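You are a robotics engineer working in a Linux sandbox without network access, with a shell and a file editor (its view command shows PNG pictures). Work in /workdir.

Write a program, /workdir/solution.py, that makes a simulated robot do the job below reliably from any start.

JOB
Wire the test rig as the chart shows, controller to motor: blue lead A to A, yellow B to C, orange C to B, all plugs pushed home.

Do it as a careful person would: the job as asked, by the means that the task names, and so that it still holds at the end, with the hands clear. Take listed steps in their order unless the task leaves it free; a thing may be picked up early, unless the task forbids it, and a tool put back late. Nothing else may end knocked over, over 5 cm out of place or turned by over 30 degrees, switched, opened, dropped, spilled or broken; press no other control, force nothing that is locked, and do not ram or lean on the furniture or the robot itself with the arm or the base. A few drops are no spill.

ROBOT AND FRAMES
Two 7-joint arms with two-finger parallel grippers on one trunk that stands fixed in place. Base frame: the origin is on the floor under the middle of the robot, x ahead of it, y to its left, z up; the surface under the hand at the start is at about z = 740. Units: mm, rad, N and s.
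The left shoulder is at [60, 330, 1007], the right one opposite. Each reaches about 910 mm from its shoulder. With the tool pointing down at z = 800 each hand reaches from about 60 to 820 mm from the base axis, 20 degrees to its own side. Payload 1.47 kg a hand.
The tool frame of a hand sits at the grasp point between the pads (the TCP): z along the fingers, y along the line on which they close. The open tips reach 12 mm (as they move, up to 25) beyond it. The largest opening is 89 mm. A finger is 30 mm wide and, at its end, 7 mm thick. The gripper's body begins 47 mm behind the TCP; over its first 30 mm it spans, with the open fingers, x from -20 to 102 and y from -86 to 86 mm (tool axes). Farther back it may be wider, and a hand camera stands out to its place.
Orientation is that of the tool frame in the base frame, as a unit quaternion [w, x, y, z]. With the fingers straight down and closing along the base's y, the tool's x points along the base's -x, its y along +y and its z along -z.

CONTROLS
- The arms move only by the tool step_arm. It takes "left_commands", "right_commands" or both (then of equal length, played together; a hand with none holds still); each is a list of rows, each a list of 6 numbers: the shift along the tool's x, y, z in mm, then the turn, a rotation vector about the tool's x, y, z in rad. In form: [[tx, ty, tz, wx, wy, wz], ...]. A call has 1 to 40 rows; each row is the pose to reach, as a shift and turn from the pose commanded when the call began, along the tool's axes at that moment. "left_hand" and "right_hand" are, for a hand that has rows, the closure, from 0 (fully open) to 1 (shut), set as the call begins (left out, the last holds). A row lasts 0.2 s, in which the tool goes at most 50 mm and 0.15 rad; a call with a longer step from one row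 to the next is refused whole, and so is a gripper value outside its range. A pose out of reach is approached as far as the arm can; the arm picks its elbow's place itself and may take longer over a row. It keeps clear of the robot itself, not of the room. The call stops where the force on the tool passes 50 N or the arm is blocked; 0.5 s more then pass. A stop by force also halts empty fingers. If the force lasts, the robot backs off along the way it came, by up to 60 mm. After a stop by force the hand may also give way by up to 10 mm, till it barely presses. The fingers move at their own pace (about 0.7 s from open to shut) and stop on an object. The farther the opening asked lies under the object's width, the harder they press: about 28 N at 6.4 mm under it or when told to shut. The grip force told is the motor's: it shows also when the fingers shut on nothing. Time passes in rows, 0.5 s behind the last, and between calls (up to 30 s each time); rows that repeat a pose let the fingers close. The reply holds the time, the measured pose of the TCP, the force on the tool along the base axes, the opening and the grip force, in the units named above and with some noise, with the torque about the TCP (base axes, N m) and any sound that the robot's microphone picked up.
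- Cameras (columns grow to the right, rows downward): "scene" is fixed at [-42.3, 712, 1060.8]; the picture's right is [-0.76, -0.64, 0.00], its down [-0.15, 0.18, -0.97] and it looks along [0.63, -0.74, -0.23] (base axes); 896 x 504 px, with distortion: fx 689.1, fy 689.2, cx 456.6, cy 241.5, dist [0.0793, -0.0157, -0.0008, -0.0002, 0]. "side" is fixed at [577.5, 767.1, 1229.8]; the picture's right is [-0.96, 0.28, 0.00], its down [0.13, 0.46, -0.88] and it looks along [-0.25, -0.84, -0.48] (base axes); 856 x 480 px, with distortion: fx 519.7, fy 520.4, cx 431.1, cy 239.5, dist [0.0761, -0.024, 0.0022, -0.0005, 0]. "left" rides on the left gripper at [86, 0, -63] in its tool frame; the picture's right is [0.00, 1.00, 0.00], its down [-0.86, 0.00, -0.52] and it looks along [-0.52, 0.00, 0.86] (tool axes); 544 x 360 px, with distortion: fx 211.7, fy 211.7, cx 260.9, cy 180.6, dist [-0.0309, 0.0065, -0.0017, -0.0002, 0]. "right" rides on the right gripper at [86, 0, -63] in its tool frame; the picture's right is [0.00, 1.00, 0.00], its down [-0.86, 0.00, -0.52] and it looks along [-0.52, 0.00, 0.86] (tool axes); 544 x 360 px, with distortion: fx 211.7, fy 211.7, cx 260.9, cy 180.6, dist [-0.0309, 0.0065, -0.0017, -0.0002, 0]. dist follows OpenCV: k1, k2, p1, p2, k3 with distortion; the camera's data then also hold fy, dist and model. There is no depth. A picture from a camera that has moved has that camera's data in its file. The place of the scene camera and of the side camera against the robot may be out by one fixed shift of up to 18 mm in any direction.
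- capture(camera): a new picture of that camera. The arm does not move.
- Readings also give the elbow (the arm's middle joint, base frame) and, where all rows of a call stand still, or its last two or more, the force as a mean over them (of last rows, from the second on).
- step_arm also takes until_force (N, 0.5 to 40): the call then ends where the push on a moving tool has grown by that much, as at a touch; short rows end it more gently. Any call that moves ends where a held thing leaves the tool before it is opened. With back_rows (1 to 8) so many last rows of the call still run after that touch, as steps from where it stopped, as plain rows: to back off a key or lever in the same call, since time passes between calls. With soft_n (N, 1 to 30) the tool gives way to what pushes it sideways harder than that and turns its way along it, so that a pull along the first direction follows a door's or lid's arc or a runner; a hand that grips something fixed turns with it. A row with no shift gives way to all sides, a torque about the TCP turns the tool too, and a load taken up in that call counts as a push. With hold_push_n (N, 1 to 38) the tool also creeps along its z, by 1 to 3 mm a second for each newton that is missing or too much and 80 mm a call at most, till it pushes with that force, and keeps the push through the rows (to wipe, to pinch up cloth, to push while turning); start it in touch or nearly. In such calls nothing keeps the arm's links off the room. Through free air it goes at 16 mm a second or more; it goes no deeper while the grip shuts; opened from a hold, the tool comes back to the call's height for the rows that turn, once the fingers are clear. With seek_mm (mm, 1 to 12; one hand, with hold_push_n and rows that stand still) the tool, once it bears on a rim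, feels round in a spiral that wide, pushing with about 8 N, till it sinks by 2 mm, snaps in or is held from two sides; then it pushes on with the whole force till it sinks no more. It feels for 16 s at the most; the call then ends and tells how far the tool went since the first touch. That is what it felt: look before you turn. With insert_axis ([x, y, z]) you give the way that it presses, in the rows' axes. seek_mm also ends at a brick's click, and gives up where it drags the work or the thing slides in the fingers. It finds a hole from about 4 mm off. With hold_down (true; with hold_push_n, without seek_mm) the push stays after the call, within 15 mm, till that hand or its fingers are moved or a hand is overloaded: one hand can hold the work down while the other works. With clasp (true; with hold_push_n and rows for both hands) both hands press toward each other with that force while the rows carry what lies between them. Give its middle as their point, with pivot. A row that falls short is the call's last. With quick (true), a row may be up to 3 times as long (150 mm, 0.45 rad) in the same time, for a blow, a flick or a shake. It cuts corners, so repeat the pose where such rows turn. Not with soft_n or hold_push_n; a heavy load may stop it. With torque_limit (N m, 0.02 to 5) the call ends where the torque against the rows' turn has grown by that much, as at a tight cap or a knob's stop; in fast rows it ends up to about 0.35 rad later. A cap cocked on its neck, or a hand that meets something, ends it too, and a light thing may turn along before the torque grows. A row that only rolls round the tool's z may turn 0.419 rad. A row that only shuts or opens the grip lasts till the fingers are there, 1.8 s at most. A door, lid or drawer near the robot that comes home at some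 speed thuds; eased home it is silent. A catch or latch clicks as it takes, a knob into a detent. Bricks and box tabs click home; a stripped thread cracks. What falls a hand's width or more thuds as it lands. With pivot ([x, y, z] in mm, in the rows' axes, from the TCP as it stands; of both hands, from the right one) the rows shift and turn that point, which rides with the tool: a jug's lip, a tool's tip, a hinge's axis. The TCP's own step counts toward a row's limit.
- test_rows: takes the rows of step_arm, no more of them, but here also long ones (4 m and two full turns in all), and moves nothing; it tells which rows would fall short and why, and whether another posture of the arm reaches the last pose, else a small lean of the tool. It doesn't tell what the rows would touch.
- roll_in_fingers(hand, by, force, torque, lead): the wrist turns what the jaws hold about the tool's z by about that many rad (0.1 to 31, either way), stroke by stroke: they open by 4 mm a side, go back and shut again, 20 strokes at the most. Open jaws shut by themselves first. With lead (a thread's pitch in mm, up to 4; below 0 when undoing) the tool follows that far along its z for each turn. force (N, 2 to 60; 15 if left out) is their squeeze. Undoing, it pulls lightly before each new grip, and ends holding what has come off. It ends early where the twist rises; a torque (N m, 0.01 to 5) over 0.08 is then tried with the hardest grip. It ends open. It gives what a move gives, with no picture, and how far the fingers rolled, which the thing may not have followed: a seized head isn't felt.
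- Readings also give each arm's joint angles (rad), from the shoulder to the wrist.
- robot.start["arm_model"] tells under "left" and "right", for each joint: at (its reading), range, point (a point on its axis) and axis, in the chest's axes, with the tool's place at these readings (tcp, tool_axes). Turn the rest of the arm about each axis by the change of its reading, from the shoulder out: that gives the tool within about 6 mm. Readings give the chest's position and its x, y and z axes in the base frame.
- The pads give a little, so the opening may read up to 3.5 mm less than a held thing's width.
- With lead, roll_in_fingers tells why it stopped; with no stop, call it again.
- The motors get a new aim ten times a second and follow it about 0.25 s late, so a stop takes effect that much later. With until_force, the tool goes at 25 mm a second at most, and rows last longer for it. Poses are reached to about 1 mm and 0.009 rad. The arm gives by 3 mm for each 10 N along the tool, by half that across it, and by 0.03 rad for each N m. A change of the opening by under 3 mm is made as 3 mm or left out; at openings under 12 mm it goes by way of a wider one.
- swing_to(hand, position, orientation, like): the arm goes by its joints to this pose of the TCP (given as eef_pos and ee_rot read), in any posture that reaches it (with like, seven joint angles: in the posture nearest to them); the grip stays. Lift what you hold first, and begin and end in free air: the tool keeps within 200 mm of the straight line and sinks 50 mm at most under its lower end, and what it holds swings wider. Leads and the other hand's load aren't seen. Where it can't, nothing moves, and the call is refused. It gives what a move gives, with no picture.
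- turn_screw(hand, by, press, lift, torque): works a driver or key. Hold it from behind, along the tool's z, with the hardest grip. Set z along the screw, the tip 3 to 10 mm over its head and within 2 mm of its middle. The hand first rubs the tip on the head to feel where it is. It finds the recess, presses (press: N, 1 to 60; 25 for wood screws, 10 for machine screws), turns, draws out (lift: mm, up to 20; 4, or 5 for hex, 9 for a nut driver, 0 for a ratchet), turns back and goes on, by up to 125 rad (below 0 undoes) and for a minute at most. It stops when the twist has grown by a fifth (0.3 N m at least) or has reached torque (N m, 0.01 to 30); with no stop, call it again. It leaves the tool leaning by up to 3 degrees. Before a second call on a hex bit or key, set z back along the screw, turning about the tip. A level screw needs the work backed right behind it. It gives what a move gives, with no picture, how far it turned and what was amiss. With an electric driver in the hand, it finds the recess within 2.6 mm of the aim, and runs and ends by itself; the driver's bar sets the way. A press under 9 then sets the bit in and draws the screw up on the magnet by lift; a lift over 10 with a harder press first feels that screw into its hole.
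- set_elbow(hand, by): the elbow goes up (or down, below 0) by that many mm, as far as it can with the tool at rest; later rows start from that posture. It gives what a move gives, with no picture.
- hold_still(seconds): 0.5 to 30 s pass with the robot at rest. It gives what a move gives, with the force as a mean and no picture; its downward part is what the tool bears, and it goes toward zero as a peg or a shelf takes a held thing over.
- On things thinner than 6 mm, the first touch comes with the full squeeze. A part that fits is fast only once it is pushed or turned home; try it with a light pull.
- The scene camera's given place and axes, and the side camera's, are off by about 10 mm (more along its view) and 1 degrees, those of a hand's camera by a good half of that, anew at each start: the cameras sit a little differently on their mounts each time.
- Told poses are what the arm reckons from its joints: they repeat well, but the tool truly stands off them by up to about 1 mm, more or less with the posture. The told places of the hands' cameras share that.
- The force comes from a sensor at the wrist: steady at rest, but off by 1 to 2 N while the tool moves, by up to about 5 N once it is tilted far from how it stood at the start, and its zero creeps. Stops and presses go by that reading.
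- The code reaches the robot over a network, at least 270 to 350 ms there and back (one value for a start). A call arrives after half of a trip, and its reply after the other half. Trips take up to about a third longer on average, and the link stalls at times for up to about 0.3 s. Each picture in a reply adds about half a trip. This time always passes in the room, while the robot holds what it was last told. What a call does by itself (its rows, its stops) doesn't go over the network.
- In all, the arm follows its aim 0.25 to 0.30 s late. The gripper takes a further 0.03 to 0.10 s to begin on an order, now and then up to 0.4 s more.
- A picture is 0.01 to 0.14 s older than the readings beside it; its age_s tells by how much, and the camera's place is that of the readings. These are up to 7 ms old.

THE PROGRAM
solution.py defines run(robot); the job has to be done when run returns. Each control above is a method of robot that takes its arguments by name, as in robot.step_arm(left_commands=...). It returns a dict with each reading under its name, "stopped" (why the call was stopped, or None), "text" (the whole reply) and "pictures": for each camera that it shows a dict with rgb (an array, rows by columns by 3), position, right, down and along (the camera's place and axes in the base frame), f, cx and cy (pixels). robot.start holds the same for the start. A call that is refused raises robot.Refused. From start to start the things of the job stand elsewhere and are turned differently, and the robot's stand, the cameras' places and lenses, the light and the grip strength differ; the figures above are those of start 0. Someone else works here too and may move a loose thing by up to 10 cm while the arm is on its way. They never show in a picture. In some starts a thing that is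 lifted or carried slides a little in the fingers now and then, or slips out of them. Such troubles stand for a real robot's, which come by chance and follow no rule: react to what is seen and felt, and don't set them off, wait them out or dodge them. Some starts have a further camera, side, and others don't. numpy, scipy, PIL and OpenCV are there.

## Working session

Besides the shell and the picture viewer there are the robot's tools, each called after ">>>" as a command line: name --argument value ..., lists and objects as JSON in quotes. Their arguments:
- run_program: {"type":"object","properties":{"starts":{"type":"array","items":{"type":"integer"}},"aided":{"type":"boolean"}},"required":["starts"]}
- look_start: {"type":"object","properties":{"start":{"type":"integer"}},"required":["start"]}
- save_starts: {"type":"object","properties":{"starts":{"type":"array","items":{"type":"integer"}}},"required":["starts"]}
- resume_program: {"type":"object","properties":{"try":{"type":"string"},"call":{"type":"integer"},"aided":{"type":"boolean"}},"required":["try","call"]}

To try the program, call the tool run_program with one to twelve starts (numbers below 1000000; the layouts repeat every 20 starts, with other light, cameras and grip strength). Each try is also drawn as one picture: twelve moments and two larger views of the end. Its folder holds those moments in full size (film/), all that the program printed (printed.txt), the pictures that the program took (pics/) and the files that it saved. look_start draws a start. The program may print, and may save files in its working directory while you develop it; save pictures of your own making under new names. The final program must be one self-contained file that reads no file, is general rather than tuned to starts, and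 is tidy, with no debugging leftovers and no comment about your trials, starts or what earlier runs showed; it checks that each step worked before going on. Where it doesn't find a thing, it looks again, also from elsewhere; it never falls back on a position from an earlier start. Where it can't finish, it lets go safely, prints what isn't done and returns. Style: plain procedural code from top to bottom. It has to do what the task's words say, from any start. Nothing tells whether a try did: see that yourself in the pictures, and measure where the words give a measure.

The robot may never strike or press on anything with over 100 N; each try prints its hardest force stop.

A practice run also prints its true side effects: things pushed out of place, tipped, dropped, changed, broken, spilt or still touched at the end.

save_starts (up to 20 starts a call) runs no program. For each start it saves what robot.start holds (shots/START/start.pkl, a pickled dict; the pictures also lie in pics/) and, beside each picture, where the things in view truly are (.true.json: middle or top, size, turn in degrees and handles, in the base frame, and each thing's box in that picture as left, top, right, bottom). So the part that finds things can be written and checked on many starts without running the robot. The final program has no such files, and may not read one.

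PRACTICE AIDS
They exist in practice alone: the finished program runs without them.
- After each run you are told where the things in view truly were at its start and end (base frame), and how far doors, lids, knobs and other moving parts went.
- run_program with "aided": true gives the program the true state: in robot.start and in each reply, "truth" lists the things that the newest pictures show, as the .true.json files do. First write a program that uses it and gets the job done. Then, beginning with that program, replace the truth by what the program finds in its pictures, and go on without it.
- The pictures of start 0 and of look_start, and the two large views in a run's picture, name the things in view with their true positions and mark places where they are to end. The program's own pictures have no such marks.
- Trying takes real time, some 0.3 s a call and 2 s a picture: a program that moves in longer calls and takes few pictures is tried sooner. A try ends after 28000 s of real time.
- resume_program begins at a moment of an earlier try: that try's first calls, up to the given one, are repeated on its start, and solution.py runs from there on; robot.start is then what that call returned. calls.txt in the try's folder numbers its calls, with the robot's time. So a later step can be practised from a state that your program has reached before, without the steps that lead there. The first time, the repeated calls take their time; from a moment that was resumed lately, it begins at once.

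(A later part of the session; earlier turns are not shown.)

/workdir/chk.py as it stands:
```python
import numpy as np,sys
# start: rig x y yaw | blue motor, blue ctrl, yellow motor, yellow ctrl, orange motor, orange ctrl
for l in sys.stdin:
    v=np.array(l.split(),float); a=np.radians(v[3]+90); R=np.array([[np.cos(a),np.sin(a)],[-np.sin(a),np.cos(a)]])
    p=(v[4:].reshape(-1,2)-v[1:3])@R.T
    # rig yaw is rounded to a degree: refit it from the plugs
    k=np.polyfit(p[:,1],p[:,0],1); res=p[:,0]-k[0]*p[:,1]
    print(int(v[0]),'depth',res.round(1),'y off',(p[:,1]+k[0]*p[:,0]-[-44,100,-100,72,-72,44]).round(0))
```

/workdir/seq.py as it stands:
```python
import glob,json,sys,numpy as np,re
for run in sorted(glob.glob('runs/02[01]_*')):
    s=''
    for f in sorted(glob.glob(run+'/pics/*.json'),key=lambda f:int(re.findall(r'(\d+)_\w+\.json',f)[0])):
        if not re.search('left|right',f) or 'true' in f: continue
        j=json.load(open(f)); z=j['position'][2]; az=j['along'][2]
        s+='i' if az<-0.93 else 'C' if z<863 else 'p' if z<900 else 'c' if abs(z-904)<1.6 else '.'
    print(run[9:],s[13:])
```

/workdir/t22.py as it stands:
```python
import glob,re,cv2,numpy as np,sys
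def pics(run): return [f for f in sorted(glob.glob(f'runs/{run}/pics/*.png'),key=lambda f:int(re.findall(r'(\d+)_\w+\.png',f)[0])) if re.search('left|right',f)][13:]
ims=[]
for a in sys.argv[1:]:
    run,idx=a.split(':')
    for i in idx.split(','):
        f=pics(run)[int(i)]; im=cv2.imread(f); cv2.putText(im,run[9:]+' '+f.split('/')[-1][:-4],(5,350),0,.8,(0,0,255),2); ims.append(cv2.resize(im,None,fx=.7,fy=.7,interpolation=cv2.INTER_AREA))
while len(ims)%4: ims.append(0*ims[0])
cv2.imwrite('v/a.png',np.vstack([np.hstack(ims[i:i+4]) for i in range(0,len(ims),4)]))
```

```bash
cd /workdir; python chk.py <<'E'
2019 562 -27 -88 499 -72 494 70 501 -128 495 42 500 -101 496 15
3000 521 -3 -94 454 -43 462 100 450 -98 461 72 452 -71 459 44
3002 566 -31 -92 500 -71 506 71 497 -128 505 43 498 -99 503 16
3003 517 -28 -91 452 -71 454 72 451 -126 454 45 451 -99 454 17
3005 570 41 -87 507 -6 499 137 510 -62 501 109 509 -34 503 81
3007 612 102 -89 548 58 545 201 549 2 546 173 549 30 546 145
3010 624 -54 -87 561 -101 555 42 564 -157 556 14 563 -129 558 -13
3012 571 -72 -90 506 -115 506 28 505 -171 506 0 505 -143 506 -28
3013 513 -4 -101 441 -34 469 106 430 -89 463 78 435 -62 458 51
3016 515 -80 -89 451 -124 449 19 451 -180 449 -9 451 -152 450 -37
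3018 507 12 -101 435 -18 462 122 425 -73 457 95 430 -46 452 68
E
sed -i "s#runs/02\[01\]_\*#runs/022_*#" seq.py; python seq.py; cmp solution.py runs/022_start3018/solution.py && echo same
```

```text
2019 depth [-64.5 -64.6 -64.5 -64.5 -64.6 -64.5] y off [ 1. -1.  1. -1.  0.  0.]
3000 depth [-64.4 -65.2 -65.1 -64.5 -64.7 -64.7] y off [-0. -1.  1. -1. -0. -1.]
3002 depth [-64.1 -64.6 -64.5 -64.3 -64.9 -65.1] y off [ 1. -1. -0. -1.  1.  0.]
3003 depth [-64.2 -64.8 -64.2 -64.3 -64.7 -63.8] y off [-0. -1.  1. -0. -0. -0.]
3005 depth [-65.5 -65.7 -65.5 -65.2 -65.  -64.7] y off [ 0. -0.  0. -0.  0. -0.]
3007 depth [-64.9 -64.9 -65.1 -64.5 -64.5 -65.1] y off [1. 0. 1. 0. 1. 0.]
3010 depth [-65.1 -64.6 -64.6 -64.9 -64.3 -64.1] y off [-0. -1. -0. -1. -0. -0.]
3012 depth [-64.8 -65.5 -65.5 -65.4 -65.6 -65.2] y off [ 1. -0.  1. -0.  1. -0.]
3013 depth [-64.7 -64.7 -64.7 -65.1 -65.1 -64.7] y off [ 0. -1.  0. -1. -0. -1.]
3016 depth [-64.5 -64.9 -65.1 -65.2 -64.8 -64.5] y off [ 1. -0.  1. -0.  1. -0.]
3018 depth [-65.1 -64.9 -64.6 -64.7 -64.7 -64.5] y off [ 1. -0.  1.  0.  1.  1.]
start2019 ...pcCii....cpcCii..pcCi..pcCii...pcCii..pcCiiiiiiii
start3000 ...pcCi..pcCi..p.Ci..p.CccCi...pcCii..pcCiiiiiiii
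start3002 ...pcCi..pcCi..pcCii..pcCii...pcCii..pcCiiiiiii
start3003 ...p.Ci..pcCi..p.Ci..p.Cii...pcCi..pcCiiiiiii
start3005 ...pcCi..pcCi..pcCi..p.Cii...pcCi..pcCiiiiiiii
start3007 ...p.Cii..pcCi..p.Ci..pcCii...pcCi..pcCiiiiiiii
start3010 ...pcCii..pcCi..pcCii..pcCi...pcCi..pcCiiiiiii
start3012 ...p.Cii..pcCii..pcCi..p.Ci...pcCi..pcCiiiiiiii
start3013 ...pcCi..pcCii..pcCi..p.Cii...pcCii..pcCiiiiiiii
start3016 ...pcCii..pcCi..pcCi..p.Cii...pcCi..pcCiiiiiiii
start3018 ...pcCi..pcCi..p.Ci..p.Ci...pcCii..pcCiiiiiii
same
```

```bash
cd /workdir; python t22.py 022_start3000:21,22,23,24,25,26,27,28 022_start2019:7,8,9,10,11,12,13,14
```

```text
(no output)
```

View /workdir/v/a.png

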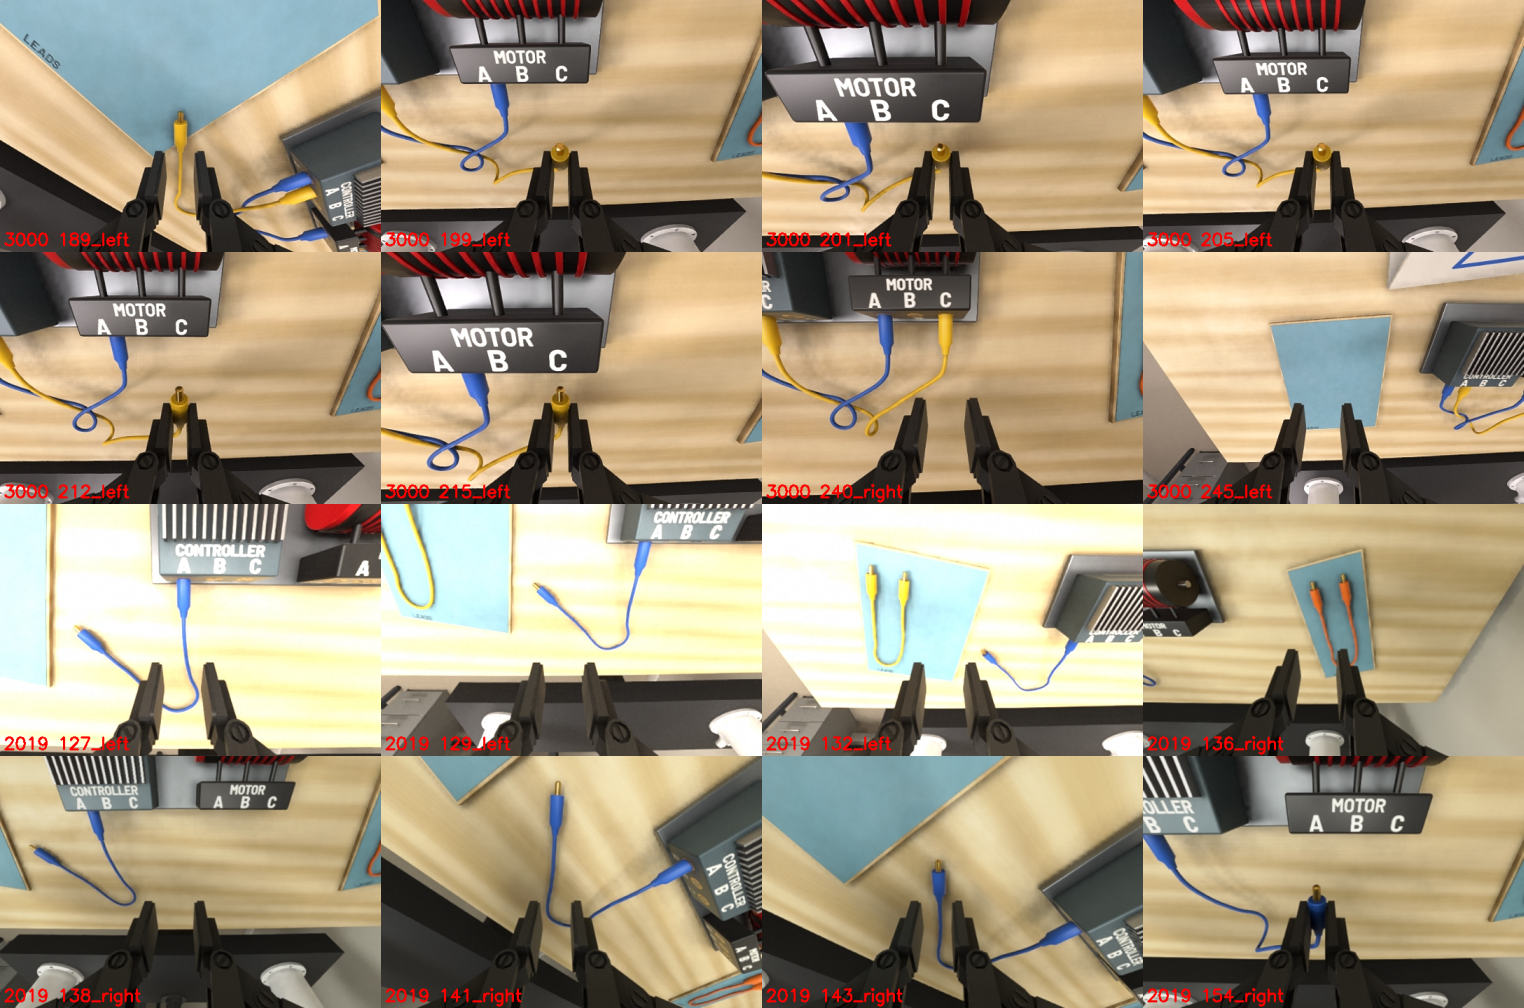

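```bash
cd /workdir; grep -n -i "truth\|pickle\|open(\|note(\|check_\|debug\|trial\|print(\|^import\|^from" solution.py; cmp solution.py runs/022_start3018/solution.py && echo "identical to the tested file"; tail -22 solution.py
```

```text
7:import cv2
8:import numpy as np
9:from scipy.optimize import least_squares
10:from scipy.spatial.transform import Rotation
847:            print("The rig was not found.")
849:        print("A move was refused:", refusal)
855:    print("Not done: " + ", ".join(unfinished()) if unfinished() else "All six plugs are home.")
identical to the tested file
        for name in sorted(SOCKET_Y, key=lambda end: -SIDE[state["hand"]] * SOCKET_Y[end]):
            secure(robot, colours[name], name, state["filled"].get(name))
        if not unfinished() or not look_for_rig(robot, state["hand"]):
            return


def run(robot):
    state.update(reading=robot.start, mount={hand: np.zeros(6) for hand in SIDE}, hand=None, snapped=False,
                 filled={}, spots=[])
    try:
        if get_bearings(robot):
            wire_rig(robot)
        else:
            print("The rig was not found.")
    except robot.Refused as refusal:
        print("A move was refused:", refusal)
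    for hand in SIDE:
        if holding(hand):
            shift(robot, hand, -UP * (tool(hand)[2] - TABLE_Z), stride=4, until_force=5)
            let_go(robot, hand, SLIM_GAP)
        park(robot, hand)
    print("Not done: " + ", ".join(unfinished()) if unfinished() else "All six plugs are home.")
```

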